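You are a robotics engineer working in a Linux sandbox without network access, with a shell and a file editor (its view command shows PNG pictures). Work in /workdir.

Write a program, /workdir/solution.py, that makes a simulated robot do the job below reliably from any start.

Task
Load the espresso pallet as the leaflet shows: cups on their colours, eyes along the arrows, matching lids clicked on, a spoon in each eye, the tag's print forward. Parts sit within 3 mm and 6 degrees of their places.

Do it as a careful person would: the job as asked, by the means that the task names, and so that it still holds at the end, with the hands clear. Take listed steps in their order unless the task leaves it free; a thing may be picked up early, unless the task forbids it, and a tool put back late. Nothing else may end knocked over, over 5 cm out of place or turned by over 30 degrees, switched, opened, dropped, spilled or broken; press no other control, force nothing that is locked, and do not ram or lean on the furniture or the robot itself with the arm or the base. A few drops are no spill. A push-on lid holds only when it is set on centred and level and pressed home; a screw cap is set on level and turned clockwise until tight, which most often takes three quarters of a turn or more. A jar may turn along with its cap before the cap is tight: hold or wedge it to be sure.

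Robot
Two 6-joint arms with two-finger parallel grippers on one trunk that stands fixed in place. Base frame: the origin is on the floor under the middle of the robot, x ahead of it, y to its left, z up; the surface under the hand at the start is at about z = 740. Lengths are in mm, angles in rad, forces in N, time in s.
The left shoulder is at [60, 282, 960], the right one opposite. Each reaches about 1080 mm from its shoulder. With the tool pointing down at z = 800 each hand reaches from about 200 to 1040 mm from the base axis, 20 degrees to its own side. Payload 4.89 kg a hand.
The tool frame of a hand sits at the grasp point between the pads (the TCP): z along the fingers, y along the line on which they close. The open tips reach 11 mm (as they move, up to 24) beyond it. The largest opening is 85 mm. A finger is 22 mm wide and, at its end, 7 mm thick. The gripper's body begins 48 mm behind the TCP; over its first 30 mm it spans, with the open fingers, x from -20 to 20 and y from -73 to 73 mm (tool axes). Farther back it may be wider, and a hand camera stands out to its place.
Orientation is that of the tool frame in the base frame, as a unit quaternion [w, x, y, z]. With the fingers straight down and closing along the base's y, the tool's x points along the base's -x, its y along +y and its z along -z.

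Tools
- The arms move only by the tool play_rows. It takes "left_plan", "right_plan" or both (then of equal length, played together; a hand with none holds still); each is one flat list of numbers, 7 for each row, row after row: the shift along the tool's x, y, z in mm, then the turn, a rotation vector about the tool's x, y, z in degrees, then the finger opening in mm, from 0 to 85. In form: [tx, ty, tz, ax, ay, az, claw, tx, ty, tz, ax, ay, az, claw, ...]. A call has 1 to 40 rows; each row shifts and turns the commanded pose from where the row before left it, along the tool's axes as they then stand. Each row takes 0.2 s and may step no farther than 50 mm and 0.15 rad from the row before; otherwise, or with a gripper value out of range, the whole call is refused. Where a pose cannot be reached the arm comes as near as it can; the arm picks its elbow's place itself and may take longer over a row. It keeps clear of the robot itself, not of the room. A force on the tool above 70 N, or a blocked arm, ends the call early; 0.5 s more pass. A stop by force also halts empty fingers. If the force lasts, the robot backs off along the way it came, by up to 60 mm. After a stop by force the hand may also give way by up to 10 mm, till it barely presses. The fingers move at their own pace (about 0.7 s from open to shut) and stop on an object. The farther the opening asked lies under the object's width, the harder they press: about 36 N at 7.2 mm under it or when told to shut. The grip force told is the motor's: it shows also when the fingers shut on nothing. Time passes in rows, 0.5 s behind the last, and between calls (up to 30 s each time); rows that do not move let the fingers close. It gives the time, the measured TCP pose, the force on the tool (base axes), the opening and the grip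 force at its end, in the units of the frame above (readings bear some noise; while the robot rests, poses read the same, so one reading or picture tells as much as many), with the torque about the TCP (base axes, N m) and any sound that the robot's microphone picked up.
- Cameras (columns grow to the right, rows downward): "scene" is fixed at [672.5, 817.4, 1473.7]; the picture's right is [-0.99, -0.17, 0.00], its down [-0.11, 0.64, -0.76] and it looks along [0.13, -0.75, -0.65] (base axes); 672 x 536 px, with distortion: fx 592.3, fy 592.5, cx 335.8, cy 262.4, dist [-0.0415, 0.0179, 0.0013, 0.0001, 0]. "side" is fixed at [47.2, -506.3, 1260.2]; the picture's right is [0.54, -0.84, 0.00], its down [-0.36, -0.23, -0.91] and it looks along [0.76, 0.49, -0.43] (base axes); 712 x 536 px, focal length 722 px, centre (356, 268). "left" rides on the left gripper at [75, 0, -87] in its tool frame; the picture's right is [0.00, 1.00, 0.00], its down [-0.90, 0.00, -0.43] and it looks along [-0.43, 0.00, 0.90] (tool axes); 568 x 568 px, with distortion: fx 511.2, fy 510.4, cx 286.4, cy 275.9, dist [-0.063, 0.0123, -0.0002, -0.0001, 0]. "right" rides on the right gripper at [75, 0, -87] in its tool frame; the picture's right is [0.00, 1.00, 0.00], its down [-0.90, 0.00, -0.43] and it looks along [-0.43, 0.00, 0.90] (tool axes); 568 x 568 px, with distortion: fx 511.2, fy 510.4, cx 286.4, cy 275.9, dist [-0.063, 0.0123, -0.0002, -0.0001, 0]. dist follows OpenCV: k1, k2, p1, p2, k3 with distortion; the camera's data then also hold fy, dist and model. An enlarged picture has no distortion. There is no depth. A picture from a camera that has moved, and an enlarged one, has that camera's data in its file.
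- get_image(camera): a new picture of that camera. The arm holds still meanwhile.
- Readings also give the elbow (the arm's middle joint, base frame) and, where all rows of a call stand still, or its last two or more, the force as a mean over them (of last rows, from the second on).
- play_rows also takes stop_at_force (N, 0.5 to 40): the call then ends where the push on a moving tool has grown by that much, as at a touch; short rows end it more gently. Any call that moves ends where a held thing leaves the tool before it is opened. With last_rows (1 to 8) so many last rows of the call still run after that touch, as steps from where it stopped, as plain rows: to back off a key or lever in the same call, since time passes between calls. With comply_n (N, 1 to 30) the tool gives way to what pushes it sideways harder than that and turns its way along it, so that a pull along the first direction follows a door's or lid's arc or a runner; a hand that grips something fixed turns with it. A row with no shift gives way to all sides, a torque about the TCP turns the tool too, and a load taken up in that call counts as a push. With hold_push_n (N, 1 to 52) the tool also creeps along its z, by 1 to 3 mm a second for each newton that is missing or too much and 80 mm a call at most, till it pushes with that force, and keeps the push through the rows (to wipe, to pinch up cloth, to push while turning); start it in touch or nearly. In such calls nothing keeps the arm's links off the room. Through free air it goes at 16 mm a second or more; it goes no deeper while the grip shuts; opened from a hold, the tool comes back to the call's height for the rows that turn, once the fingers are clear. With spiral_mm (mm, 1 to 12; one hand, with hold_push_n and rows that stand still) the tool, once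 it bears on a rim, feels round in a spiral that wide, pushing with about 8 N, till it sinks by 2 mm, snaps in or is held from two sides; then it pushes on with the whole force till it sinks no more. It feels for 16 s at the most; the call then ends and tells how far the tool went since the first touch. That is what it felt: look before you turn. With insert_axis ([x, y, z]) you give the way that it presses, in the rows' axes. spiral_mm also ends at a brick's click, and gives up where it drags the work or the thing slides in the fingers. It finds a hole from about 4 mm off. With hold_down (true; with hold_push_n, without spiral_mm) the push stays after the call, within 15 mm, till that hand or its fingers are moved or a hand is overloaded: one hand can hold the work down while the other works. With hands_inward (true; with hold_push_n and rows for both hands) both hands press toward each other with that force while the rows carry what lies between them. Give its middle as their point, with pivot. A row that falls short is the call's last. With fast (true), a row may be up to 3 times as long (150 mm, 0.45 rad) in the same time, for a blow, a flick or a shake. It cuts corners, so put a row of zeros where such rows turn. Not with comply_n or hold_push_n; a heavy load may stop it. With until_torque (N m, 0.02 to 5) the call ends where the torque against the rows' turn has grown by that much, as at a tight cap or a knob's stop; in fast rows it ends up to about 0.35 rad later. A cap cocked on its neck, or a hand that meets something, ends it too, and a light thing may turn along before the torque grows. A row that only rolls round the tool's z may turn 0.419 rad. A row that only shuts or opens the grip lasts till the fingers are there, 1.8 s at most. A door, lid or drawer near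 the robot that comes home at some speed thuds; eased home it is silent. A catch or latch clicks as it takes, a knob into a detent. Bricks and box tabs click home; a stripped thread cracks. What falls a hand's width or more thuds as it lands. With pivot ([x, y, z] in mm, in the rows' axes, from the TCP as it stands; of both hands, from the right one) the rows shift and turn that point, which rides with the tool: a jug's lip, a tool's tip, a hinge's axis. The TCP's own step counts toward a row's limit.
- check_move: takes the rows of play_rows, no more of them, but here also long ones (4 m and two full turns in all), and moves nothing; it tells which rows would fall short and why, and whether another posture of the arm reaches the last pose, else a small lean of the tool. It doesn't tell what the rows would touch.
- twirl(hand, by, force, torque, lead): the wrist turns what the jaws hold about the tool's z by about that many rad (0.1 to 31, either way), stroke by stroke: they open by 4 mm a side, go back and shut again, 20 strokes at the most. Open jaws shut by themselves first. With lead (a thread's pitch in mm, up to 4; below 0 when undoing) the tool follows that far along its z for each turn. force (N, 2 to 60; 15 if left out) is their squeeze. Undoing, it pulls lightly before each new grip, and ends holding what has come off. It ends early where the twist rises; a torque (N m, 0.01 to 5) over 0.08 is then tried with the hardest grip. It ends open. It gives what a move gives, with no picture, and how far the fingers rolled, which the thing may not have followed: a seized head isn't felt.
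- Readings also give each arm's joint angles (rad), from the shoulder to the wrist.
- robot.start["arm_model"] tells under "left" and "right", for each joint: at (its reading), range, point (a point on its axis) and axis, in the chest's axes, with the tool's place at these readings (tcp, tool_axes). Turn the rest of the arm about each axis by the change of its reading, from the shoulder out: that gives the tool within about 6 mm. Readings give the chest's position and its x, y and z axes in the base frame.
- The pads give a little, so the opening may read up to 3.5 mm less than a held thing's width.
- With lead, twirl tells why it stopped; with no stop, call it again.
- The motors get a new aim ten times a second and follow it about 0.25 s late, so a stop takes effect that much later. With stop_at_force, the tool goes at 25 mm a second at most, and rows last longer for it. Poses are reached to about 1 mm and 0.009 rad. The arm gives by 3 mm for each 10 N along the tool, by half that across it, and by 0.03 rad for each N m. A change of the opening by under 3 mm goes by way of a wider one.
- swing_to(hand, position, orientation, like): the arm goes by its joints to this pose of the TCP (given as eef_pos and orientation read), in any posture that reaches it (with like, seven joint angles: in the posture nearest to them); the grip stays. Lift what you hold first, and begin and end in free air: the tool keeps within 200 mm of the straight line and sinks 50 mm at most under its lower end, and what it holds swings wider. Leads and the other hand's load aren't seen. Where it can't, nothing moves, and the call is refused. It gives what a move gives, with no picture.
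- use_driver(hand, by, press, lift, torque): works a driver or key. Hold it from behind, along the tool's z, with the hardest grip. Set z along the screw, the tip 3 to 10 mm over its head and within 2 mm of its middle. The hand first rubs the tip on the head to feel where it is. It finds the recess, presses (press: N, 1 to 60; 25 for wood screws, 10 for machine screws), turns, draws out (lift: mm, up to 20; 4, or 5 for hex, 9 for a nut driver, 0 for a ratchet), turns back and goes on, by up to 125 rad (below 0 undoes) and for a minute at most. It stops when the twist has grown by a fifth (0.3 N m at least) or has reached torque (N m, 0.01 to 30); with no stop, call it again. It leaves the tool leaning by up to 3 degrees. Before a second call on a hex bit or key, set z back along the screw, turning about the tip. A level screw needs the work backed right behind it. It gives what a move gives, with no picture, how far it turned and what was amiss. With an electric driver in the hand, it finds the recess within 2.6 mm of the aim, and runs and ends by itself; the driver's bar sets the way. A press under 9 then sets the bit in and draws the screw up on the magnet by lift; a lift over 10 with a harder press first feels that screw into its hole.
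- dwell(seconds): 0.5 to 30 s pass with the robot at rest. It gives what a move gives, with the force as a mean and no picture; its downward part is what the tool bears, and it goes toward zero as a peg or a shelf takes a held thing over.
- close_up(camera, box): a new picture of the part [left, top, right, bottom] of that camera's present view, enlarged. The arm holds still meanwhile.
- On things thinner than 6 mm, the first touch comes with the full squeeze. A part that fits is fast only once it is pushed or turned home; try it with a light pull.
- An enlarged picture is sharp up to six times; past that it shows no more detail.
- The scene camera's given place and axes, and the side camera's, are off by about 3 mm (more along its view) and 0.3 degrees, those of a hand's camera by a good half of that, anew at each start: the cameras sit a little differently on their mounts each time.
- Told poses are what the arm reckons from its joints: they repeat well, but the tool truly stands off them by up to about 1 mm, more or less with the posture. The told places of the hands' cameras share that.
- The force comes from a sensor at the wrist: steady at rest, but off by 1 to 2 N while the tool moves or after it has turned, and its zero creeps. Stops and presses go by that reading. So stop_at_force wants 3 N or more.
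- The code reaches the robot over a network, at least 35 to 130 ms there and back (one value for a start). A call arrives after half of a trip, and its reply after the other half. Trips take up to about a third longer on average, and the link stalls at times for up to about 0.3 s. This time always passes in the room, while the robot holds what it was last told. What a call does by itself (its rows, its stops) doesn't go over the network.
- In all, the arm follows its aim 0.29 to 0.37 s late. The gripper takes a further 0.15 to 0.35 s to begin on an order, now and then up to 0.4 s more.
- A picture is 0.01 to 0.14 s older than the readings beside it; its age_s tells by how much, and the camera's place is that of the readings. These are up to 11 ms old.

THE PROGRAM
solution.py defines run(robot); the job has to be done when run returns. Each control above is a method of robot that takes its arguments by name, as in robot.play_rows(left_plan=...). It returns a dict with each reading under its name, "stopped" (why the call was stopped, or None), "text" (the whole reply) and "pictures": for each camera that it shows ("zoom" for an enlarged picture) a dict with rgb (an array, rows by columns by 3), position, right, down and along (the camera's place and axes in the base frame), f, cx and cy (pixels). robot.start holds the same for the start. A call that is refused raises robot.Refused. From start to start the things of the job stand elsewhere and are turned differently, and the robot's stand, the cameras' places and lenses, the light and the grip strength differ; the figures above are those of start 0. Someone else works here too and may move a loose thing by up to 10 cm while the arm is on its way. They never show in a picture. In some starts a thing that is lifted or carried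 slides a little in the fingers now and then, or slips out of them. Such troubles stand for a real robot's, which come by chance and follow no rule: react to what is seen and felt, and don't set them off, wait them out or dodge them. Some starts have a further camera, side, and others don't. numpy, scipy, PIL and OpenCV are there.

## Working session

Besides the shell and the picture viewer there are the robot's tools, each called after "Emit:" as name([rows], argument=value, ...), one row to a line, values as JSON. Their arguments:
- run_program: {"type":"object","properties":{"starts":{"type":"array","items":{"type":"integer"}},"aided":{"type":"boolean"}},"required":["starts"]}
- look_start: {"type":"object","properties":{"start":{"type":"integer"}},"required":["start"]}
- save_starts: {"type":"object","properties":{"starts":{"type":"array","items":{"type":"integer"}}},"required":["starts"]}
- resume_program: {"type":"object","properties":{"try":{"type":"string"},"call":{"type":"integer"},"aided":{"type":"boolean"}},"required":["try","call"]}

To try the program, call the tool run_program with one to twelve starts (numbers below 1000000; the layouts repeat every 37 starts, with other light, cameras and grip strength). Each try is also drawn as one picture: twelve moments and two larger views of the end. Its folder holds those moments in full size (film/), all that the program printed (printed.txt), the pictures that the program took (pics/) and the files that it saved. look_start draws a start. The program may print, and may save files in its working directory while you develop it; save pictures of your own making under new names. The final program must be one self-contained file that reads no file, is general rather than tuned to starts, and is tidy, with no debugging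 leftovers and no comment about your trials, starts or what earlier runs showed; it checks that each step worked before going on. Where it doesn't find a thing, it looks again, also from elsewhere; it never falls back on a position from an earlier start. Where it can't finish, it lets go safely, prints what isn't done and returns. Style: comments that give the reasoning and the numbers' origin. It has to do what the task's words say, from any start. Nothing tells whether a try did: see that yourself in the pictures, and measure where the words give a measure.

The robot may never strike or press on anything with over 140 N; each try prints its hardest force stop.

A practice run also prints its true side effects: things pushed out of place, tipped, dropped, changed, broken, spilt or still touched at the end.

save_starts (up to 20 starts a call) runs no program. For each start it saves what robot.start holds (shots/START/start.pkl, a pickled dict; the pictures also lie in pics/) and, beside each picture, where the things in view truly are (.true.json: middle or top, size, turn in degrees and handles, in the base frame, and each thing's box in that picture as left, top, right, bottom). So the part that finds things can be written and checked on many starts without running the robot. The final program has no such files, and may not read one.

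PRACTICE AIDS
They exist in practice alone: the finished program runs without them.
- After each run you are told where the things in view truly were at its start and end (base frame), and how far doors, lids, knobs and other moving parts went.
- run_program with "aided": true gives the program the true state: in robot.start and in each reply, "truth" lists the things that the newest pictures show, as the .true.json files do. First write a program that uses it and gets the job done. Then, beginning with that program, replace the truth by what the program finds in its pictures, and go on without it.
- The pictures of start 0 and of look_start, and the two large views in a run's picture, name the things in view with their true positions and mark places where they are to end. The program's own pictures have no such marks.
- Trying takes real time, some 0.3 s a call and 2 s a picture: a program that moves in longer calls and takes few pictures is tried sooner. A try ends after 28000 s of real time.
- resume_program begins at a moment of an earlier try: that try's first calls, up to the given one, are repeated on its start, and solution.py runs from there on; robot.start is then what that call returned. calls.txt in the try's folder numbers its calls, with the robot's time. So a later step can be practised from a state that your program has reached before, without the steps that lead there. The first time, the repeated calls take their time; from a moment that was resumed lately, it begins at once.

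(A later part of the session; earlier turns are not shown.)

View /workdir/runs/009_start22/film.png

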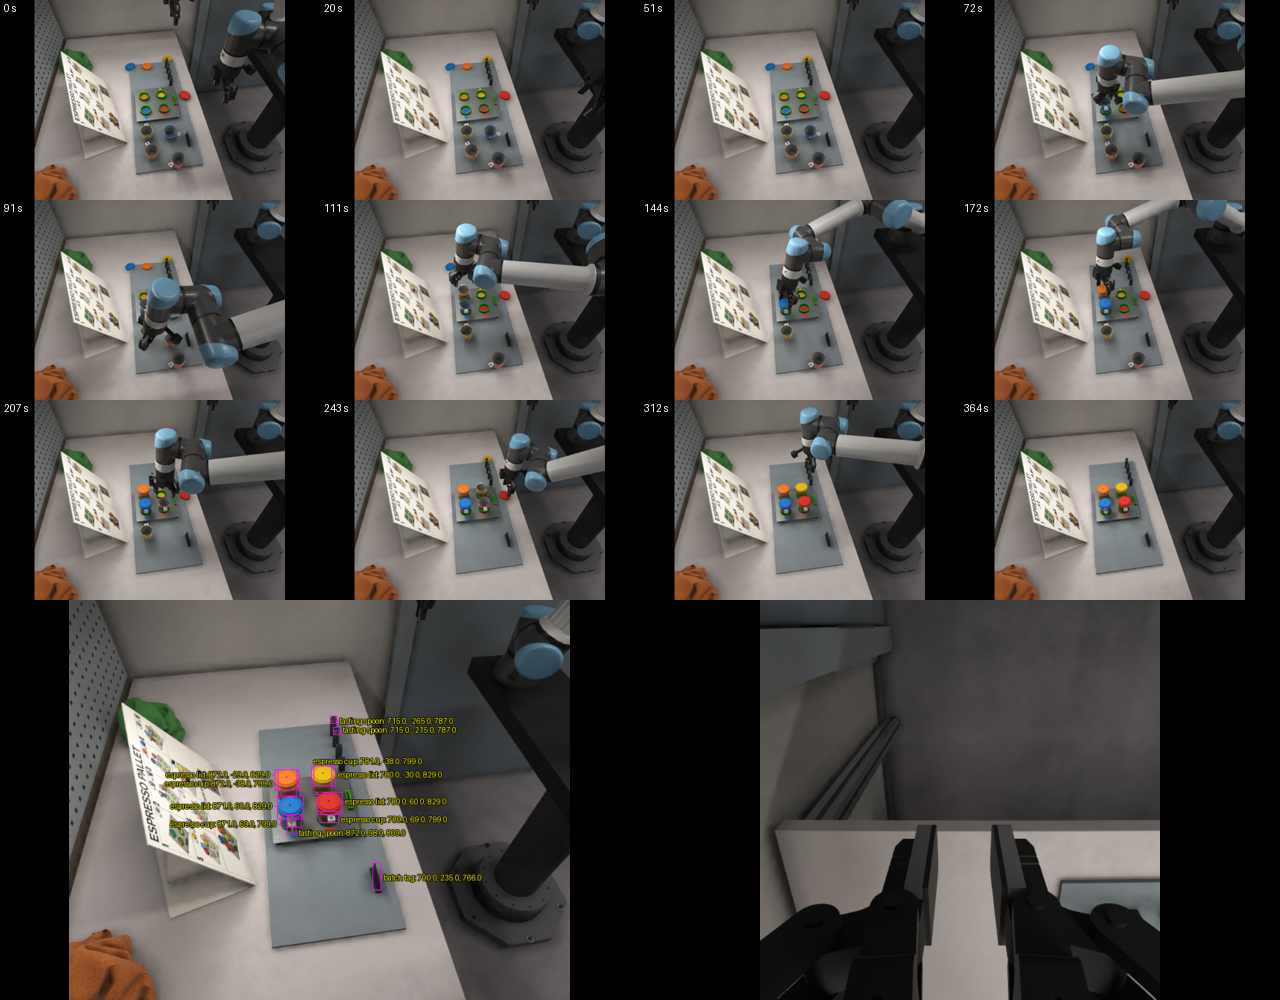

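```bash
cd /workdir; ls; ls dev runs; wc -l dev/*.py; cat build.sh lg.sh; cat dev/p1_geometry.py dev/p2_vision.py
```

```text
__pycache__
build.sh
built.py
dev
lg.sh
pics
runs
shots
solution.py
start0
t_a.py
t_b.py
t_ba.py
t_bc.py
t_bl.py
t_c.py
t_d.py
t_e.py
t_env.py
t_f.py
t_geo.py
t_h.py
t_hue.py
t_k.py
t_lib.py
t_list.py
t_list2.py
t_m1.py
t_mont.py
t_p.py
t_pk.py
t_sub.py
t_v.py
v
dev:
base0.py
debug.py
p1_geometry.py
p2_vision.py
p3_bench.py
p4_finding.py
p5_planning.py
p6_acting.py

runs:
003_start0
004_start0
005_start0
006_start0
007_start12
007_start16
007_start20
007_start3
007_start36
007_start43
007_start51
007_start7
007_start9
008_start22
009_start1
009_start2
009_start22
   98 dev/base0.py
   78 dev/debug.py
  233 dev/p1_geometry.py
  355 dev/p2_vision.py
  120 dev/p3_bench.py
  235 dev/p4_finding.py
  275 dev/p5_planning.py
  440 dev/p6_acting.py
 1834 total
#!/bin/bash
cd /workdir; cat dev/p[0-9]_*.py > solution.py; [ "$1" = final ] || cat dev/debug.py >> solution.py; python -m py_compile solution.py && wc -l solution.py
#!/bin/bash
# lg.sh run from to
awk -F'[][ ]+' -v a=$2 -v b=$3 '$2>=a && $2<=b' runs/$1/log.txt | sed -E 's/stopped in row ([0-9]+) \([a-z]+ hand\): /STOP\1 /; s/the force on the tool changed.*/touch/; s/\{.stop_at_force.: ([0-9.]+)\}/f\1/; s/ +/ /g; s/\[ /[/g; s/claw /c/; s/ play//' | cut -c1-150
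"""Load the espresso pallet in the leaflet's order.

Back cups, their lids, front cups, their lids, four spoons, the tag.

Every part is found by fitting its outline to the hand cameras' pictures. A small planner then
picks the arm and the grip that suit both ends of the move; where none does (a toppled cup, a
part at the end of the reach) the part is set down on the way and taken again. After every move
the part is looked at, and whatever is not in its place is simply moved again.

Lengths are in mm and poses are 4 x 4 matrices. The sizes of parts, board and gripper were
measured by triangulation in enlarged pictures, those of the arms come from arm_model.
"""
import collections
import functools

import cv2
import numpy as np
from scipy.spatial.transform import Rotation

X, Y, Z = np.eye(3)
ALL_ROUND = range(0, 360, 15)


# ---------------------------------------------------------------- poses and solids

def turn(axis, degrees):
    """The pose that turns about an axis through the origin."""
    return pose(rotation=Rotation.from_rotvec(np.radians(degrees) * unit(axis)).as_matrix())


def pose(position=(0, 0, 0), rotation=None):
    result = np.eye(4)
    result[:3, 3] = position
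    if rotation is not None:
        result[:3, :3] = rotation
    return result


def shift(x, y, z):
    return pose((x, y, z))


def inv(frame):
    return np.linalg.inv(frame)


def apply(frame, points):
    return np.asarray(points, float) @ frame[:3, :3].T + frame[:3, 3]


def length(vectors):
    return np.linalg.norm(vectors, axis=-1)


def unit(vectors):
    vectors = np.asarray(vectors, float)
    return vectors / np.maximum(length(vectors), 1e-9)[..., None]


def angle(a, b):
    return np.degrees(np.arccos(np.clip(unit(a) @ unit(b), -1, 1)))


def rotation_vector(frame):
    return Rotation.from_matrix(frame[:3, :3]).as_rotvec()


def heading(frame):
    return np.degrees(np.arctan2(frame[1, 0], frame[0, 0]))


def tilt(frame):
    return angle(frame[:3, 2], Z)


def aligned(frame, direction, about=(0, 0, 0)):
    """The frame turned the shortest way, about its own point, till its z has this direction."""
    axis = np.cross(frame[:3, 2], direction)
    centre = pose(apply(frame, about))
    axis = axis if length(axis) > 1e-9 else frame[:3, 0]
    return centre @ turn(axis, angle(frame[:3, 2], direction)) @ inv(centre) @ frame


def blend(a, b, share):
    step = Rotation.from_rotvec(share * rotation_vector(inv(a) @ b)).as_matrix()
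    return pose(a[:3, 3] + share * (b[:3, 3] - a[:3, 3]), a[:3, :3] @ step)


def circle(radius, z, count=48):
    a = np.arange(count) * 2 * np.pi / count
    return np.stack([radius * np.cos(a), radius * np.sin(a), np.full(count, float(z))], 1)


def grid(xs, ys, zs):
    return np.stack(np.meshgrid(xs, ys, zs, indexing="ij"), -1).reshape(-1, 3).astype(float)


class Solid:
    """A box (x, y and z ranges) or, with radii, a cone about z; frame places it."""

    def __init__(self, x, y, z, radii=None, frame=None):
        self.low, self.high = np.array([x, y, z], float).T
        self.radii = radii
        self.frame = np.eye(4) if frame is None else frame
        self.back = inv(self.frame)
        self.centre = apply(self.frame, (self.low + self.high) / 2)
        self.reach = length(self.high - self.low) / 2

    def at(self, frame):
        return Solid(*zip(self.low, self.high), self.radii, frame @ self.frame)

    def radius(self, z):
        share = (z - self.low[2]) / (self.high[2] - self.low[2])
        return self.radii[0] + share * (self.radii[1] - self.radii[0])

    def distance(self, points):
        """Signed distance of each point from the surface."""
        p = apply(self.back, points)
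        out = np.maximum(self.low - p, p - self.high)
        if self.radii:
            wall = self.radius(np.clip(p[..., 2], self.low[2], self.high[2]))
            out = np.stack([np.hypot(p[..., 0], p[..., 1]) - wall, out[..., 2]], -1)
        return length(np.maximum(out, 0)) + np.minimum(out.max(-1), 0)

    def hides(self, points, eye, skin=0.35):
        """Which points lie behind it; the skin keeps a solid from hiding its own edges."""
        p = apply(self.back, points)
        way = apply(self.back, eye) - p
        way[np.abs(way) < 1e-9] = 1e-9
        a, b = (self.low + skin - p) / way, (self.high - skin - p) / way
        first = np.maximum(np.minimum(a, b).max(1), 0)
        last = np.minimum(np.maximum(a, b).min(1), 1)
        hit = first < last
        if self.radii:
            nearest = -(p[:, :2] * way[:, :2]).sum(1) / (way[:, :2] ** 2).sum(1)
            times = np.stack([first, last, np.minimum(np.maximum(nearest, first), last)])
            q = p + times[..., None] * way
            hit &= (np.hypot(q[..., 0], q[..., 1]) < self.radius(q[..., 2]) - skin).any(0)
        return hit

    def corners(self):
        if self.radii:
            points = np.vstack([circle(self.radii[0], self.low[2], 24),
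                                circle(self.radii[1], self.high[2], 24)])
        else:
            points = grid(*zip(self.low, self.high))
        return apply(self.frame, points)


def cone(z, radii, frame=None):
    r = max(radii)
    return Solid((-r, r), (-r, r), z, radii, frame)


def slab(half_x, half_y, z, frame=None):
    return Solid((-half_x, half_x), (-half_y, half_y), z, None, frame)


# ---------------------------------------------------------------- the parts and the bench

# Cup: origin in the middle of its foot, x toward the eye.
CUP_HEIGHT, CUP_FOOT, CUP_RIM, CUP_WALL = 62.0, 18.85, 26.8, 1.5
BAND = (42.0, 50.0)
EYE_SLOT, EYE_TOP = 38.2, 50.0
CUP_BODY = cone((0, CUP_HEIGHT), (CUP_FOOT, CUP_RIM))
EYE = Solid((32.3, 44), (-8.6, 8.6), (42, EYE_TOP))
EYE_NECK = Solid((24, 32.3), (-6.1, 6.1), (42, EYE_TOP))
# Lid: origin in the middle of its lower edge, which sits 54 mm up the cup once it is home.
LID_RADIUS, LID_SKIRT, LID_DOT, LID_SEAT = 29.9, 10.5, 13.8, 54.0
LID_BODY = cone((0, LID_SKIRT), (LID_RADIUS, LID_RADIUS))
LID_CROWN = cone((LID_SKIRT, 14), (26.4, 25.4))
# Spoon: origin at the handle's end, the bowl bulging toward -y. It hangs by its bowl, 44 mm up.
SPOON_HANDLE, SPOON_BOWL = slab(3, 1, (0, 44)), slab(9.5, 2.6, (44, 70))
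SPOON_HANG = 44.0
# The leaflet's view from above shows every bowl with its hollow toward its cup.
SPOON_SEAT = shift(EYE_SLOT, 0, EYE_TOP - SPOON_HANG) @ turn(Z, 90)
# Tag: origin in the middle of its lower edge, the print toward -x.
TAG = slab(1.5, 25, (0, 36))
SHAPES = {"cup": [CUP_BODY, EYE, EYE_NECK], "lid": [LID_BODY, LID_CROWN],
          "spoon": [SPOON_HANDLE, SPOON_BOWL], "tag": [TAG]}
MIDDLES = {"cup": (0, 0, 31), "lid": (0, 0, 7), "spoon": (0, 0, 35), "tag": (0, 0, 18)}

# Pallet: origin in the middle of the plate's top, x toward the back. Arrows point outward.
RINGS = {"blue": (55, 45), "orange": (55, -45), "red": (-35, 45), "yellow": (-35, -45)}
RING_RADII, RING_HEIGHT = (27.85, 26.55), 13.2
RING = cone((0, RING_HEIGHT), RING_RADII)
SLOT_PLACE = shift(-96, 0, 0)
SLOT = slab(6.5, 30, (0, 9.8), SLOT_PLACE)
PLATE = slab(105, 100, (-20, 0))
PALLET = [PLATE, SLOT] + [RING.at(shift(x, y, 0)) for x, y in RINGS.values()]
# The board with its holders and the table, in the pallet's frame: all are built together.
BOARD_TOP, TABLE_TOP = -20.0, -28.0
BOARD = Solid((-155, 125), (-335, 335), (TABLE_TOP, BOARD_TOP))
TABLE = Solid((-230, 590), (-700, 700), (TABLE_TOP - 40, TABLE_TOP))
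SPOON_PLACES = [shift(-100, y, BOARD_TOP + 4) for y in (-130, -180, -230, -280)]
SPOON_HOLDERS = [slab(8.6, 5.8, (-4, SPOON_HANG), place) for place in SPOON_PLACES]
TAG_PLACE = shift(-115, 220, BOARD_TOP)
TAG_HOLDER = slab(6.5, 30, (0, 9.6), TAG_PLACE)
PLATE_HEIGHT = 740 - TABLE_TOP
# Leaflet: origin in the middle of its lower edge; it leans back, 420 wide and 297 long.
LEAFLET_LEAN = shift(0, 0, 5) @ turn(Y, 27)
LEAFLET = Solid((0, 120), (-212, 212), (-5, 300), None, LEAFLET_LEAN)

# Hues in degrees; they move by about 4 degrees with the light.
HUES = {"red": 3, "orange": 22, "yellow": 46, "blue": 212, "green": 106}


def ring_place(colour):
    """Where this colour's cup belongs on the pallet, with its eye along the arrow."""
    x, y = RINGS[colour]
    return shift(x, y, 0) @ turn(Z, 90 * np.sign(y))


# ---------------------------------------------------------------- the hand

DOWN = pose(rotation=np.diag([-1.0, 1.0, -1.0]))
# The hand camera in the tool frame: columns are the picture's right, its down and its view.
CAMERA = shift(75, 0, -88) @ turn(Y, -25.46) @ turn(Z, 90)


def tip_depth(opening):
    """How far the tips reach beyond the TCP: they ride on 57 mm links, 24 mm out when shut."""
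    return np.sqrt(57.15 ** 2 - (opening / 2 - 5.4) ** 2) - 32.6


def finger_solids(opening):
    """Pad, finger and knuckle of both sides, in the tool frame."""
    tip, w = tip_depth(opening), opening / 2
    side = [Solid((-11, 11), (w, w + 7), (tip - 37.5, tip)),
            Solid((-9, 9), (w + 7, w + 14.5), (tip - 38, tip - 8.5)),
            Solid((-17, 17), (w, w + 33), (tip - 56, tip - 39))]
    return side + [solid.at(turn(Z, 180)) for solid in side]


# ---------------------------------------------------------------- pictures

def tint(rgb, colour):
    """How strongly pixels bear this colour: their saturation, faded out at other hues."""
    hsv = cv2.cvtColor(np.ascontiguousarray(rgb, np.float32), cv2.COLOR_RGB2HSV)
    off = np.abs((hsv[..., 0] - HUES[colour] + 180) % 360 - 180)
    # Red, orange and yellow lie only 20 degrees apart; blue and green have room.
    width = 30 if colour in ("blue", "green") else 13
    gate = np.clip((width - off) / (0.4 * width), 0, 1)
    return hsv[..., 1] * gate * hsv[..., 2] / (hsv[..., 2] + 0.04)


class View:
    """A picture without distortion and its camera; mount corrects a hand camera's told place."""

    def __init__(self, picture, opening=None, mount=None):
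        self.f, self.centre = picture["f"], np.array([picture["cx"], picture["cy"]])
        image = np.asarray(picture["rgb"], np.float32) / 255
        self.size = np.array(image.shape[1::-1])
        if "dist" in picture:
            lens = np.array([[self.f, 0, self.centre[0]],
                             [0, picture.get("fy", self.f), self.centre[1]], [0, 0, 1]])
            ideal = lens.copy()
            ideal[1, 1] = self.f
            maps = cv2.initUndistortRectifyMap(lens, np.array(picture["dist"], float), None,
                                               ideal, image.shape[1::-1], cv2.CV_32FC1)
            image = cv2.remap(image, *maps, cv2.INTER_CUBIC, borderMode=cv2.BORDER_REPLICATE)
        self.image = cv2.GaussianBlur(np.clip(image, 0, 1), (0, 0), 0.8)
        axes = np.stack([picture[name] for name in ("right", "down", "along")], 1)
        self.told = pose(picture["position"], Rotation.from_matrix(axes).as_matrix())
        self.camera = self.told if mount is None else self.told @ mount
        self.eye = self.camera[:3, 3]
        self.tool = self.told @ inv(CAMERA)
        self.fingers = [] if opening is None else [
            solid.at(self.tool) for solid in finger_solids(opening)]
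        self.tints = {}

    def local(self, points):
        return (np.asarray(points, float) - self.eye) @ self.camera[:3, :3]

    def project(self, points):
        p = self.local(points)
        return self.f * p[..., :2] / np.maximum(p[..., 2:], 1) + self.centre

    def on_level(self, pixels, z):
        """The points at this height that these pixels show."""
        xy = (np.asarray(pixels, float) - self.centre) / self.f
        ray = np.concatenate([xy, np.ones_like(xy[..., :1])], -1) @ self.camera[:3, :3].T
        return self.eye + ray * ((z - self.eye[2]) / np.minimum(ray[..., 2:], -1e-3))

    def scale(self, point):
        """Pixels to the millimetre at a point."""
        return self.f / max(self.local(point)[2], 1)

    def shows(self, points, others=(), border=3, skin=0.35):
        points = np.atleast_2d(points)
        pixels = self.project(points)
        seen = ((pixels > border) & (pixels < self.size - border)).all(1)
        for solid in self.fingers:
            seen &= ~solid.hides(points, self.eye, -0.8)
        for solid in others:
            seen &= ~solid.hides(points, self.eye, skin)
        return seen

    def sample(self, pixels):
        pixels = np.ascontiguousarray(pixels, np.float32)
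        return cv2.remap(self.image, pixels, None, cv2.INTER_LINEAR,
                         borderMode=cv2.BORDER_REPLICATE)

    def colours(self, points):
        return self.sample(self.project(points)[None])[0]

    def tint(self, colour):
        if colour not in self.tints:
            self.tints[colour] = tint(self.image, colour)
        return self.tints[colour]

    def cover(self, solids):
        """The mask of what these solids cover."""
        mask = np.zeros(self.image.shape[:2], np.uint8)
        for solid in solids:
            paint(mask, self.project(solid.corners()), 1)
        return mask


def paint(canvas, pixels, value):
    """Fill the hull of these pixels."""
    points = np.round(np.clip(pixels, -3000, 3000) * 16).astype(np.int32)
    cv2.fillConvexPoly(canvas, cv2.convexHull(points), value, shift=4)


# ---------------------------------------------------------------- outlines

# An outline is a list of (points, tangents, outward directions, contrast) in a part's frame.
# The contrast says what lies on the inner side: a colour, "dark", "bright" or "any".

def line_edge(a, b, outward, contrast, spacing=2.5):
    a, b = np.array(a, float), np.array(b, float)
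    count = max(2, int(length(b - a) / spacing))
    points = a + ((np.arange(count) + 0.7) / (count + 0.4))[:, None] * (b - a)
    return points, np.tile(unit(b - a), (count, 1)), np.tile(outward, (count, 1)), contrast


def polygon_edges(corners, contrast, spacing=2.5):
    corners = np.array(corners, float)
    return [line_edge(a, b, unit((a + b) / 2 - corners.mean(0)), contrast, spacing)
            for a, b in zip(corners, np.roll(corners, 1, 0))]


def circle_edge(radius, z, radial, axial, contrast, keep=slice(None), count=48, centre=(0, 0, 0)):
    out = circle(1, 0, count)
    return ((circle(radius, z, count) + centre)[keep], np.cross(Z, out)[keep],
            (radial * out + axial * Z)[keep], contrast)


def box_edges(box, eye, contrast, spacing=2.5, creases=True):
    """A box's edges against the background and, with creases, those between its faces."""
    eye, ends, edges = apply(box.back, eye), (box.low, box.high), []
    for along in range(3):
        i, j = (along + 1) % 3, (along + 2) % 3
        for si, sj in ((0, 0), (0, 1), (1, 0), (1, 1)):
            a, outward = box.low.copy(), np.zeros(3)
            a[i], a[j], outward[i], outward[j] = ends[si][i], ends[sj][j], 2 * si - 1, 2 * sj - 1
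            facing = ((eye - a) * outward > 0).sum()
            if facing == 1 or (facing == 2 and creases):
                b = a.copy()
                b[along] = box.high[along]
                edges.append(line_edge(*apply(box.frame, [a, b]), box.frame[:3, :3] @ outward,
                                       contrast if facing == 1 else "any", spacing))
    return edges


def wall_facing(body, eye, count=48):
    """Where round a cone its wall faces the eye."""
    slope = (body.radii[1] - body.radii[0]) / (body.high[2] - body.low[2])
    normals = circle(1, -slope, count)
    return ((eye - circle(body.radii[0], body.low[2], count)) * normals).sum(1) > 0


def cone_edges(body, eye, colour, spans):
    """A cone's contour: the arcs of both ends, and its two flanks over these heights."""
    wall = wall_facing(body, eye)
    low, high = body.low[2], body.high[2]
    edges = [circle_edge(body.radii[0], low, 1, -1, colour, wall != (eye[2] < low)),
             circle_edge(body.radii[1], high, 1, 1, colour, wall != (eye[2] > high))]
    share = body.radius(eye[2]) / max(np.hypot(eye[0], eye[1]), 1e-6)
    if abs(share) < 1:
        for side in (-1, 1):
            a = np.arctan2(eye[1], eye[0]) + side * np.arccos(share)
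            out = np.array([np.cos(a), np.sin(a), 0])
            edges += [line_edge(*(out * body.radius(z) + z * Z for z in span), out, colour, 3.5)
                      for span in spans]
    return edges


def cup_outline(colour):
    def outline(eye):
        wall = wall_facing(CUP_BODY, eye)
        edges = cone_edges(CUP_BODY, eye, colour, [(1, BAND[0] - 2), (BAND[1] + 2, 61)])
        for z, way in zip(BAND, (1, -1)):
            # The band stands 0.9 mm proud, so that corner shows which is the farther from the eye.
            proud = 0.9 if (eye[2] - z) * way > 0 else 0.1
            edges.append(circle_edge(CUP_BODY.radius(z) + proud, z, 0.13 * way, way, colour, wall))
        if eye[2] > CUP_HEIGHT + 10:
            edges.append(circle_edge(CUP_RIM - CUP_WALL, CUP_HEIGHT, -1, 0, colour))
        return edges
    return outline


def eye_outline(eye):
    edges = box_edges(EYE, eye, "any", 2) + box_edges(EYE_NECK, eye, "any", 2)
    # Drop the seam between neck and block, and the neck's root in the band.
    edges = [tuple(a[(np.abs(p[:, 1]) > 6) | (p[:, 0] > 33)] for a in (p, t, o)) + (c,)
             for p, t, o, c in edges]
    if eye[2] > EYE_TOP + 10:
        mouth = [(EYE_SLOT + 2.7 * i, 4.6 * j, EYE_TOP)
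                 for i, j in ((1, 1), (1, -1), (-1, -1), (-1, 1))]
        edges += polygon_edges(mouth, "any", 1.5)
    return edges


def lid_outline(colour):
    def outline(eye):
        edges = cone_edges(LID_BODY, eye, colour, [(1, LID_SKIRT - 1)])
        if eye[2] > LID_DOT:
            edges.append(circle_edge(2.2, LID_DOT, -1, 0, colour, count=16))
        return edges
    return outline


def lid_creases(eye):
    """The steps in a lid's top. Walls are darker than flats, since the light comes from above."""
    slope = (circle(1, 0) @ eye - 25) / max(eye[2], 1) * (eye[2] > LID_DOT)
    return [circle_edge(radius, z, 1, 0, contrast, side * slope > 0.15)
            for side, radius, z, contrast in (
                (1, LID_RADIUS, LID_SKIRT, "bright"), (1, 26.1, 11.9, "dark"),
                (1, 25.35, 14.6, "bright"), (-1, 23.55, 14.55, "dark"), (-1, 22.85, 13.4, "bright"))]


def spoon_outline(eye):
    """The handle's edges, and the bowl's contour: that of half an ellipsoid with a lip."""
    rim = circle(1, 0, 32)[:, (0, 2, 1)] * (9.5, 0, 13)
    bowl = np.vstack([rim * size + (0, y, 57) for size, y in (
        (1, 2.5), (1, 1.4), (0.85, -0.3), (0.6, -1.6), (0.3, -2.3))])
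    way = unit(bowl.mean(0) - eye)
    across = np.linalg.svd(way[None])[2][1:]
    flat = (bowl - eye) @ across.T / ((bowl - eye) @ way)[:, None]
    ring = bowl[cv2.convexHull(np.float32(1000 * flat), returnPoints=False)[:, 0]]
    middles = (ring + np.roll(ring, 1, 0)) / 2
    # Seen from above, the bowl hides the handle's last third.
    handle = [tuple(a[p[:, 2] < 30] for a in (p, t, o)) + (c,)
              for p, t, o, c in box_edges(SPOON_HANDLE, eye, "any", 1.5, creases=False)]
    return handle + [(middles, unit(ring - middles), unit(middles - bowl.mean(0)), "any")]


def tag_outline(eye):
    return box_edges(TAG, eye, "dark", 2, creases=False)


def pallet_outline(eye):
    edges = box_edges(SLOT, eye, "green", 2.5, creases=False)
    for colour, (x, y) in RINGS.items():
        side = np.sign(y)
        edges += polygon_edges([(x - 13, y + 31 * side, 0.3), (x + 13, y + 31 * side, 0.3),
                                (x, y + 52 * side, 0.3)], colour, 4)
        wall = wall_facing(RING, eye - (x, y, 0), 32)
        edges += [circle_edge(RING_RADII[0], 0, 1, -1, "green", wall, 32, (x, y, 0)),
                  circle_edge(RING_RADII[1], RING_HEIGHT, 1, 1, "green", ~wall, 32, (x, y, 0))]
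    return edges


def leaflet_outline(eye):
    corners = [(0, -210, 0), (0, 210, 0), (0, 210, 297), (0, -210, 297)]
    return polygon_edges(apply(LEAFLET_LEAN, corners), "bright", 15)


def tips_outline(eye):
    """The corners of the open fingertips."""
    tip, w, edges = tip_depth(85), 85 / 2, []
    for s in (-1, 1):
        edges += [line_edge((10, s * (w + 1.2), tip - 1.5), (10, s * (w + 6.5), tip - 1.5),
                            (1, 0, 1), "dark", 0.5),
                  line_edge((6, s * (w + 0.7), tip), (-6, s * (w + 0.7), tip),
                            (0, -s, 1), "dark", 1),
                  line_edge((11, s * (w + 7.3), tip - 4), (11, s * (w + 7.3), tip - 13),
                            (1, s, 0), "dark", 1)]
    return edges


def part_outline(part):
    return {"cup": cup_outline(part.colour), "lid": lid_outline(part.colour),
            "spoon": spoon_outline, "tag": tag_outline}[part.kind]


# ---------------------------------------------------------------- fitting outlines

def visible_edges(view, outline, frame, own, others):
    """The outline's points that the view shows, with tangents, outward ways and contrasts."""
    eye = apply(inv(frame), view.eye)
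    edges = outline(eye)
    points, tangents, outward = (np.vstack([edge[k] for edge in edges]) for k in range(3))
    contrasts = np.concatenate([[edge[3]] * len(edge[0]) for edge in edges])
    seen = view.shows(apply(frame, points), others)
    for solid in own:
        seen &= ~solid.hides(points, eye)
    return points[seen], tangents[seen], outward[seen], contrasts[seen]


def match_edges(view, frame, edges, reach):
    """Search across each edge point, reach pixels either way: normals, offsets and strengths."""
    points, tangents, outward, contrasts = edges
    pixels = view.project(apply(frame, points))
    along = unit(view.project(apply(frame, points + 0.2 * tangents)) - pixels)
    normals = along[:, ::-1] * (1, -1)
    out = view.project(apply(frame, points + 0.2 * outward)) - pixels
    normals *= np.where((normals * out).sum(1) < 0, -1, 1)[:, None]
    half = int(np.ceil(reach)) + 2
    line = pixels[:, None] + np.arange(-half, half + 1)[:, None] * normals[:, None]
    rgb = sum(view.sample(line + k * along[:, None]) for k in (-1.5, 0, 1.5)) / 3
    # Square roots even out light and shade.
    root = np.sqrt(rgb + 0.01)
    step = root[:, :-2] - root[:, 2:]
    strength = length(step)
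    for contrast in set(contrasts) - {"any"}:
        k = contrasts == contrast
        if contrast in HUES:
            share = tint(rgb[k], contrast)
            drop = np.maximum(share[:, :-2] - share[:, 2:], 0)
            strength[k] = np.sqrt(strength[k] * drop) * 0.5
        else:
            strength[k] = np.maximum(step[k].sum(-1) * (0.58 if contrast == "bright" else -0.58), 0)
    offsets = np.arange(2 - half, half - 1)
    left, middle, right = strength[:, :-2], strength[:, 1:-1], strength[:, 2:]
    peaks = np.minimum(middle, 0.15) * (middle >= left) * (middle >= right)
    best = np.argmax(peaks / (1 + 2 * (offsets / reach) ** 2), 1)
    rows = np.arange(len(best))
    # Grain alone gives steps of about 0.015.
    weights = np.clip((peaks[rows, best] - 0.018) / 0.025, 0, 1)
    # Roots and tints pull a blurred edge to its darker side, so the plain values place it.
    plain = length(rgb[:, :-2] - rgb[:, 2:])
    best = np.clip(best + np.argmax([plain[rows, best + k] for k in range(3)], 0) - 1,
                   0, len(offsets) - 1)
    a, b, c = (plain[rows, best + k] for k in range(3))
    fine = np.clip(0.5 * (a - c) / np.minimum(a - 2 * b + c, -1e-6), -0.6, 0.6)
    return normals, offsets[best] + fine, weights


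def fit(view, outline, start, doubt, reach, middle=(0, 0, 0), own=(), others=(), axes=None,
        detail=None):
    """Move a pose till its outline lies on the picture's edges, first searching reach mm.

    doubt holds how far the pose may be off, in mm along and degrees about the axes (the base's,
    if none are given); zero locks a motion. detail is a further outline whose edges lie too close
    together for any but the last rounds. Gives the pose, the share of the outline's points that
    were found, and how many were in view.
    """
    axes = np.eye(3) if axes is None else axes[:3, :3]
    doubt = np.maximum(np.array(doubt, float), 1e-3) * np.repeat([1, np.pi / 180], 3)
    frame, total = start, np.zeros(6)
    first = np.clip(reach * view.scale(apply(start, middle)), 2.5, 60)
    for round_, reach in enumerate([*np.geomspace(first, 2.5, 7), 2.5, 2.5]):
        edges = visible_edges(view, outline, frame, own, others)
        count = len(edges[0])
        if count < 4:
            return start, 0.0, 0
        if detail and round_ > 5:
            more = visible_edges(view, detail, frame, (), others)
            edges = [np.concatenate(pair) for pair in zip(edges, more)]
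        normals, offsets, strengths = match_edges(view, frame, edges, reach)
        centre, points = apply(frame, middle), apply(frame, edges[0])
        p = view.local(points)
        pull = np.column_stack([normals, -(normals * p[:, :2]).sum(1) / p[:, 2]])
        pull = (view.f / p[:, 2:] * pull) @ view.camera[:3, :3].T
        slopes = np.hstack([pull @ axes, np.cross(points - centre, pull) @ axes])
        step, spread = np.zeros(6), max(reach / 4, 0.8)
        for loose in (3, 1.5, 1, 1):
            weights = strengths / (1 + ((offsets - slopes @ step) / (loose * spread)) ** 2) ** 2
            weighted = slopes.T * weights / spread ** 2
            step = np.linalg.solve(weighted @ slopes + np.diag(doubt ** -2),
                                   weighted @ offsets - total / doubt ** 2)
        total += step
        spin = Rotation.from_rotvec(axes @ step[3:]).as_matrix()
        frame = pose(centre + axes @ step[:3], spin) @ pose(-centre) @ frame
    return frame, float(np.mean((strengths * (np.abs(offsets) < 1.8))[:count])), count


def support(view, outline, frame, own=(), others=(), reach=2.5):
    """Share and number of the outline's visible points that lie on edges just as it stands."""
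    edges = visible_edges(view, outline, frame, own, others)
    if len(edges[0]) < 4:
        return 0.0, 0
    _, offsets, strengths = match_edges(view, frame, edges, reach)
    return float(np.mean(strengths * (np.abs(offsets) < 0.75 * reach))), len(offsets)
```

```bash
cd /workdir; cat dev/p3_bench.py dev/p4_finding.py
```

```text
# ---------------------------------------------------------------- what is known of the bench

class Part:
    """A cup, lid, spoon or the tag. Its colour is that of the cup which it belongs to."""

    def __init__(self, kind, colour=None, frame=None):
        self.kind, self.colour, self.frame = kind, colour, frame
        self.last, self.eye_seen, self.clicked = None, False, False

    def __str__(self):
        return f"{self.colour} {self.kind}" if self.colour else self.kind

    def solids(self, frame=None):
        frame = self.frame if frame is None else frame
        return [] if frame is None else [solid.at(frame) for solid in SHAPES[self.kind]]

    def middle(self):
        return apply(self.frame, MIDDLES[self.kind])


@functools.lru_cache(None)
def skin(kind, spacing=7.0):
    return np.vstack([surface_points(solid, spacing) for solid in SHAPES[kind]])


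class Bench:
    """The pallet, the leaflet and the parts. A part's frame is None while it is lost or held."""

    def __init__(self, pallet):
        self.pallet, self.leaflet = pallet, None
        self.floors = [solid.at(pallet) for solid in (TABLE, BOARD, PLATE)]
        self.fittings = [solid.at(pallet) for solid in PALLET[1:] + SPOON_HOLDERS + [TAG_HOLDER]]
        self.cups = {colour: Part("cup", colour) for colour in RINGS}
        self.lids = {colour: Part("lid", colour) for colour in RINGS}
        self.spoons = [Part("spoon", colour, pallet @ place)
                       for colour, place in zip(RINGS, SPOON_PLACES)]
        self.tag = Part("tag", None, pallet @ TAG_PLACE)
        self.parts = [*self.cups.values(), *self.lids.values(), *self.spoons, self.tag]

    def loose_solids(self, *without):
        return [solid for part in self.parts if part not in without for solid in part.solids()]

    def stand(self):
        return [] if self.leaflet is None else [LEAFLET.at(self.leaflet)]

    def obstacles(self, *without):
        return self.fittings + self.stand() + self.loose_solids(*without)

    def level(self, points):
        """The height of the table, board or plate under each point; beside them, the table's."""
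        p = apply(inv(self.pallet), points)[..., :2]
        top = np.full(p.shape[:-1], TABLE_TOP)
        for solid in (BOARD, PLATE):
            top[((p > solid.low[:2]) & (p < solid.high[:2])).all(-1)] = solid.high[2]
        return top + self.pallet[2, 3]

    def gap_below(self, kind, frame):
        points = apply(frame, skin(kind))
        return (points[:, 2] - self.level(points)).min()

    def set_down(self, kind, frame, way=-Z):
        """The pose moved along a way till the part just touches what lies below."""
        for _ in range(2):
            frame = pose(way / -way[2] * self.gap_below(kind, frame)) @ frame
        return frame

    def goals(self, part):
        """The poses in which a part is where the leaflet shows it."""
        if part.kind == "cup":
            return [self.pallet @ ring_place(part.colour)]
        if part.kind == "tag":
            return [self.pallet @ SLOT_PLACE]
        cup = self.cups[part.colour].frame
        if part.kind == "spoon":
            return [cup @ SPOON_SEAT]
        return [cup @ shift(0, 0, LID_SEAT) @ turn(Z, yaw) for yaw in ALL_ROUND]

    def misfit(self, part):
        """How far a part is from its place, in mm and degrees; a round lid has no wrong turn."""
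        if part.frame is None or (part.colour and self.cups[part.colour].frame is None):
            return np.inf, np.inf
        off = inv(self.goals(part)[0]) @ part.frame
        middle = np.array(MIDDLES[part.kind])
        return (length(apply(off, middle) - middle),
                tilt(off) if part.kind == "lid" else np.degrees(length(rotation_vector(off))))

    def free_spots(self, part):
        """Up to three level spots on each side of the pallet with room for a cup and the hand."""
        solids, spots = self.obstacles(part) + self.floors[2:], []
        for side in (1, -1):
            points = apply(self.pallet, grid(np.arange(-105, 76, 15),
                                             side * np.arange(160, 450, 15), [0]))
            points[:, 2] = self.level(points)
            even = (self.level(points[:, None] + circle(48, 0, 8)) == points[:, 2:]).all(1)
            room = np.min([solid.distance(points + 10 * Z) for solid in solids], 0) * even
            # Beyond 75 mm more room is of no use, and nearer the middle both arms reach.
            worth = np.minimum(room, 75) - 0.04 * length((points - self.pallet[:3, 3] + 100 * X))
            worth[room < 52] = -np.inf
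            for _ in range(3):
                if np.isfinite(worth.max()):
                    spots.append(points[worth.argmax()])
                    worth[length(points - spots[-1]) < 65] = -np.inf
        return spots

    def stops(self, part, frame):
        """The poses in which a part that now has this one may be set down to be gripped anew."""
        if part.kind in ("spoon", "tag"):
            places = [self.pallet @ place
                      for place in (SPOON_PLACES if part.kind == "spoon" else [TAG_PLACE])]
            taken = [other.frame[:3, 3] for other in self.spoons
                     if other is not part and other.frame is not None]
            return [place @ turn(Z, yaw) for place in places for yaw in (0, 180)
                    if all(length(place[:3, 3] - point) > 10 for point in taken)]
        attitudes = [np.eye(4)]
        if part.kind == "cup" and tilt(frame) > 40:
            attitudes.append(pose(rotation=frame[:3, :3]) @ pose(-Z * CUP_HEIGHT / 2))
        return [self.set_down(part.kind, pose(spot) @ turn(Z, yaw) @ attitude)
                for spot in self.free_spots(part) for attitude in attitudes
                for yaw in range(0, 360, 30)]

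# ---------------------------------------------------------------- finding things

def camera_mount(picture):
    """How a hand camera sits off its told place, from where it shows the open fingertips."""
    view = View(picture)
    # Rounded corners put the outline this far from the tips as a true camera sees them.
    bias = shift(-0.9, 0.1, 0.3)
    found, share, _ = fit(view, tips_outline, view.tool @ bias, [3, 3, 3, 0, 0, 0], 5)
    return inv(CAMERA) @ bias @ inv(found) @ view.told if share > 0.5 else np.eye(4)


def marked(view, colour):
    """1 where a pixel bears the colour, 0 where not. Warm light tints the table up to 0.2."""
    return np.clip((view.tint(colour) - 0.22) / 0.2, 0, 1)


def find_pallet(view):
    """Look for the four green rings and the slot in a plan of the table, then fit the outline."""
    step, xs, ys = 2, np.arange(450, 1200, 2), np.arange(-450, 450, 2)
    points = grid(xs, ys, [PLATE_HEIGHT + RING_HEIGHT / 2])
    pixels = view.project(points).reshape(len(xs), len(ys), 2).astype(np.float32)
    plan = cv2.remap(marked(view, "green"), pixels, None, cv2.INTER_LINEAR)
    span = np.arange(-120, 121, step)
    best = 0.35, None
    for yaw in range(-30, 31, 3):
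        p = apply(turn(Z, -yaw), grid(span, span, [5]))
        green = SLOT.distance(p) < 0
        for centre in RINGS.values():
            green |= np.abs(length(p[:, :2] - centre) - RING_RADII[1] + 2) < 4
        scores = cv2.matchTemplate(plan, green.reshape(len(span), -1).astype(np.float32),
                                   cv2.TM_CCOEFF_NORMED)
        i, j = np.unravel_index(scores.argmax(), scores.shape)
        if scores[i, j] > best[0]:
            best = scores[i, j], shift(xs[i] + 120, ys[j] + 120, PLATE_HEIGHT) @ turn(Z, yaw)
    if best[1] is None:
        return None
    found, share, count = fit(view, pallet_outline, best[1], [6, 6, 0, 0, 0, 3], 7, own=PALLET)
    return found if share > 0.5 and count > 100 else None


def find_leaflet(view, bench):
    """Try places for the stand behind the board and fit the white sheet's outline from there."""
    def brightness_step(frame):
        points, _, outward, _ = visible_edges(view, leaflet_outline, frame, (), ())
        inner, outer = (view.colours(apply(frame, points + d * outward)).min(1) for d in (-8, 8))
        return np.minimum(np.log((inner + 0.02) / (outer + 0.02)), 0.4).sum()

    places = [bench.pallet @ shift(x, y, TABLE_TOP) @ turn(Z, yaw) for x in range(140, 330, 12)
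              for y in range(-120, 121, 12) for yaw in range(-16, 17, 4)]
    fits = [fit(view, leaflet_outline, place, [15, 15, 0, 0, 0, 4], 16)
            for place in sorted(places, key=brightness_step)[-3:]]
    found, share, _ = max(fits, key=lambda result: result[1] * result[2])
    return found if share > 0.45 else None


def grown(mask, pixels):
    size = 2 * int(round(pixels)) + 1
    return cv2.dilate(mask, cv2.getStructuringElement(cv2.MORPH_ELLIPSE, (size, size)))


def silhouette(view, kind, frame, corner, size):
    """Where in a window a cup or lid shows its colour, and where there should be none of it."""
    def filled(*points):
        canvas = np.zeros(size, np.uint8)
        paint(canvas, view.project(apply(frame, np.vstack(points))) - corner, 1)
        return canvas

    body = either = filled(SHAPES[kind][0].corners())
    weights = body
    if kind == "cup":
        low, high = (circle(CUP_BODY.radius(z), z, 24) for z in BAND)
        foot, rim = circle(CUP_FOOT, 0, 24), circle(CUP_RIM, CUP_HEIGHT, 24)
        eye = apply(inv(frame), view.eye) - CUP_HEIGHT * Z
        if eye[2] > 0:
            # The inside is grey. Seen from within 40 degrees of the axis the glossy wall pales
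            # as well, and little but the thin rim keeps its colour.
            inside = filled(circle(CUP_RIM - CUP_WALL, CUP_HEIGHT, 24))
            either = (body & ~filled(low, rim) | filled(high, rim)) & ~inside
            weights = np.maximum(either * np.clip((angle(eye, Z) - 22) / 18, 0, 1),
                                 filled(rim) & ~inside)
        else:
            weights = either = body & ~filled(foot, high) | filled(foot, low)
    # Blur spreads colour by a pixel or two, and the pose is only a guess.
    scale = view.scale(frame[:3, 3])
    blank = grown(body, 2 + 7 * scale) & ~grown(either, 1.5 + 1.2 * scale)
    return weights.astype(np.float32), blank.astype(np.float32)


def best_overlap(view, part, frame, hidden, play):
    """How well the colour's pixels fill a pose's silhouette, and the pose moved to the best spot.

    The silhouette may move by play pixels. A full match scores 1; colour beside it counts against.
    """
    middle = apply(frame, MIDDLES[part.kind])
    half = int(min(50 * view.scale(middle), 250))
    centre = np.round(view.project(middle))
    colour, blank = silhouette(view, part.kind, frame, centre - half, (2 * half + 1,) * 2)
    size = (2 * (half + play) + 1,) * 2
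    window = np.float32([[1, 0, half + play - centre[0]], [0, 1, half + play - centre[1]]])
    seen = cv2.warpAffine(1 - hidden, window, size)
    found = cv2.warpAffine(marked(view, part.colour), window, size) * seen
    scores = ((cv2.matchTemplate(grown(found, view.scale(middle)), colour, cv2.TM_CCORR)
               - 2 * cv2.matchTemplate(found, blank, cv2.TM_CCORR))
              / (0.7 * cv2.matchTemplate(seen, colour, cv2.TM_CCORR) + 0.3 * colour.sum() + 1))
    row, column = np.unravel_index(scores.argmax(), scores.shape)
    moved = view.on_level(view.project(middle) + (column - play, row - play), middle[2])
    return scores[row, column], pose(moved - middle) @ frame


# A cup stands, lies on its wall (which slopes by 7 degrees) or leans on its eye.
ATTITUDES = {"cup": [[np.eye(4)]] + [[turn(Z, yaw) @ turn(Y, lean) @ turn(Z, roll)
                                      for yaw in ALL_ROUND] for lean, roll in ((83, 180), (57, 0))],
             "lid": [[np.eye(4)]]}


def refit(view, part, frame, doubt, reach, others=(), axes=None):
    """Fit a part's outline: its pose, and the share of the outline that was found."""
    own = SHAPES[part.kind][:None if part.eye_seen else 1]
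    # The lid's creases are about 1 mm apart and blur into one below 2 pixels to the millimetre.
    detail = lid_creases if part.kind == "lid" and view.scale(frame[:3, 3]) > 2 else None
    found, share, count = fit(view, part_outline(part), frame, doubt, reach, MIDDLES[part.kind],
                              own, others, axes, detail)
    if part.kind in ("cup", "lid"):
        # The outline is round, so any turn about the part's own axis is no more than drift.
        found = pose(found[:3, 3], aligned(frame, found[:3, 2])[:3, :3])
    return found, share * min(count / (25 if part.kind == "spoon" else 40), 1)


def settle(view, bench, part, frame, others):
    """Fit a cup or lid that rests on the bench, so that what lies below gives its height."""
    middle = MIDDLES[part.kind]
    frame, _ = refit(view, part, frame, [8, 8, 4, 8, 8, 8], 6, others)
    way = unit(apply(frame, middle) - view.eye)
    leaning = frame
    for _ in range(2):
        leaning, share = refit(view, part, bench.set_down(part.kind, leaning, way),
                               [4, 4, 0.5, 4, 4, 4], 2, others)
    leaning = bench.set_down(part.kind, leaning, way)
    if tilt(leaning) > 20:
        return leaning, share
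    level = bench.set_down(part.kind, aligned(frame, Z, middle), way)
    level, level_share = refit(view, part, level, [4, 4, 0, 0, 0, 0], 3, others)
    # A slight lean needs an edge to lean on; elsewhere only a clearly better fit speaks for it.
    foot = apply(leaning, circle(SHAPES[part.kind][0].radii[0] + 2, 0, 16))
    handicap = -0.03 if np.ptp(bench.level(foot)) > 0 else 0.12
    if tilt(leaning) > 4 and share > level_share + handicap:
        return leaning, share
    return level, level_share


def sureness(view, part, frame, share, others):
    """From 0 to 1: how well both the outline and the colour bear out a pose."""
    hidden = view.cover(view.fingers + [solid for solid in others if length(
        solid.centre - view.eye) < length(apply(frame, MIDDLES[part.kind]) - view.eye)])
    return share * max(best_overlap(view, part, frame, hidden.astype(np.float32), 1)[0], 0)


def explain(view, bench, part, point, play):
    """The pose near a point that best explains the colour there, and how sure it is."""
    others = bench.loose_solids(part)
    hidden = view.cover(view.fingers).astype(np.float32)
    way, best = unit(point - view.eye), (0.0, None)
    for family in ATTITUDES[part.kind]:
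        frames = [bench.set_down(part.kind, pose(point) @ attitude @ inv(pose(MIDDLES[part.kind])),
                                 way) for attitude in family]
        score, frame = max((best_overlap(view, part, frame, hidden, play) for frame in frames),
                           key=lambda match: match[0])
        if score > 0.35:
            frame = bench.set_down(part.kind, frame, way)
            frame, share = settle(view, bench, part, frame, others)
            best = max(best, (sureness(view, part, frame, share, others), frame),
                       key=lambda find: find[0])
    return best


def spot(view, bench, colour):
    """Search a picture for this colour's cup and lid: a list of (sureness, part, pose)."""
    seen = (marked(view, colour) * (1 - view.cover(view.fingers)) > 0.5).astype(np.uint8)
    level = bench.pallet[2, 3]
    # Growing the patches joins a cup's two halves across its 8 mm band.
    count, labels = cv2.connectedComponents(
        grown(seen, min(5 * view.scale(view.on_level(view.centre, level)), 25)))
    finds = []
    for label in range(1, count):
        pixels = np.argwhere((labels == label) & (seen > 0))[:, ::-1]
        point = view.on_level(pixels.mean(0), level)
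        scale = view.scale(point)
        extent = np.ptp(pixels, axis=0).max()
        # An arrow, 26 mm long, is too small for a part; and the leaflet only shows parts.
        if (extent < 32 * scale or bench.floors[0].distance(point) > 80
                or any(solid.hides(point[None], view.eye)[0] for solid in bench.stand())):
            continue
        play = int(max(extent / 2, 30 * scale))
        rivals = [(part, *explain(view, bench, part, point, play))
                  for part in (bench.cups[colour], bench.lids[colour])]
        part, sure, frame = max(rivals, key=lambda rival: rival[1])
        if sure > 0:
            finds.append((sure, part, frame))
    return finds


def turn_to_eye(view, frame, others, yaws=range(0, 360, 3)):
    """Turn a cup about its axis till its eye lies on the picture's edges; tell if it was seen.

    Missing edges count against a turn, so an eye that shows nowhere is taken to be hidden.
    """
    own, reach = SHAPES["cup"], max(1.6 * view.scale(frame[:3, 3]), 2.5)
    evidence = []
    for yaw in yaws:
        share, count = support(view, eye_outline, frame @ turn(Z, yaw), own, others, reach)
        evidence.append((share - 0.42) * count)
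    frame = frame @ turn(Z, yaws[int(np.argmax(evidence))])
    found, share, count = fit(view, eye_outline, frame, [0.2, 0.2, 0.4, 0, 0, 4], 1.5,
                              own=own, others=others, axes=frame)
    return frame @ turn(Z, heading(inv(frame) @ found)), share > 0.6 and count >= 12


def fit_lidded(view, cup, lid, others):
    """The pose of a cup in its ring with its lid on, and whether its eye was seen.

    The lid hides most of the cup, so the lid gives the place and the eye the turn.
    """
    frame, share = refit(view, lid, cup.frame @ shift(0, 0, LID_SEAT), [2, 2, 1, 0, 0, 0], 4, others)
    if share < 0.4:
        return cup.frame, False
    return turn_to_eye(view, frame @ shift(0, 0, -LID_SEAT), others + lid.solids(frame),
                       np.arange(-15, 15.1, 1.5))


def fit_pallet(view, bench, others):
    """The pallet as this view has it. Errors of arm and camera cancel in one view."""
    found, share, count = fit(view, pallet_outline, bench.pallet, [2, 2, 0, 0, 0, 0.15], 3,
                              own=PALLET, others=others)
    return found if share > 0.4 and count >= 25 else bench.pallet
```

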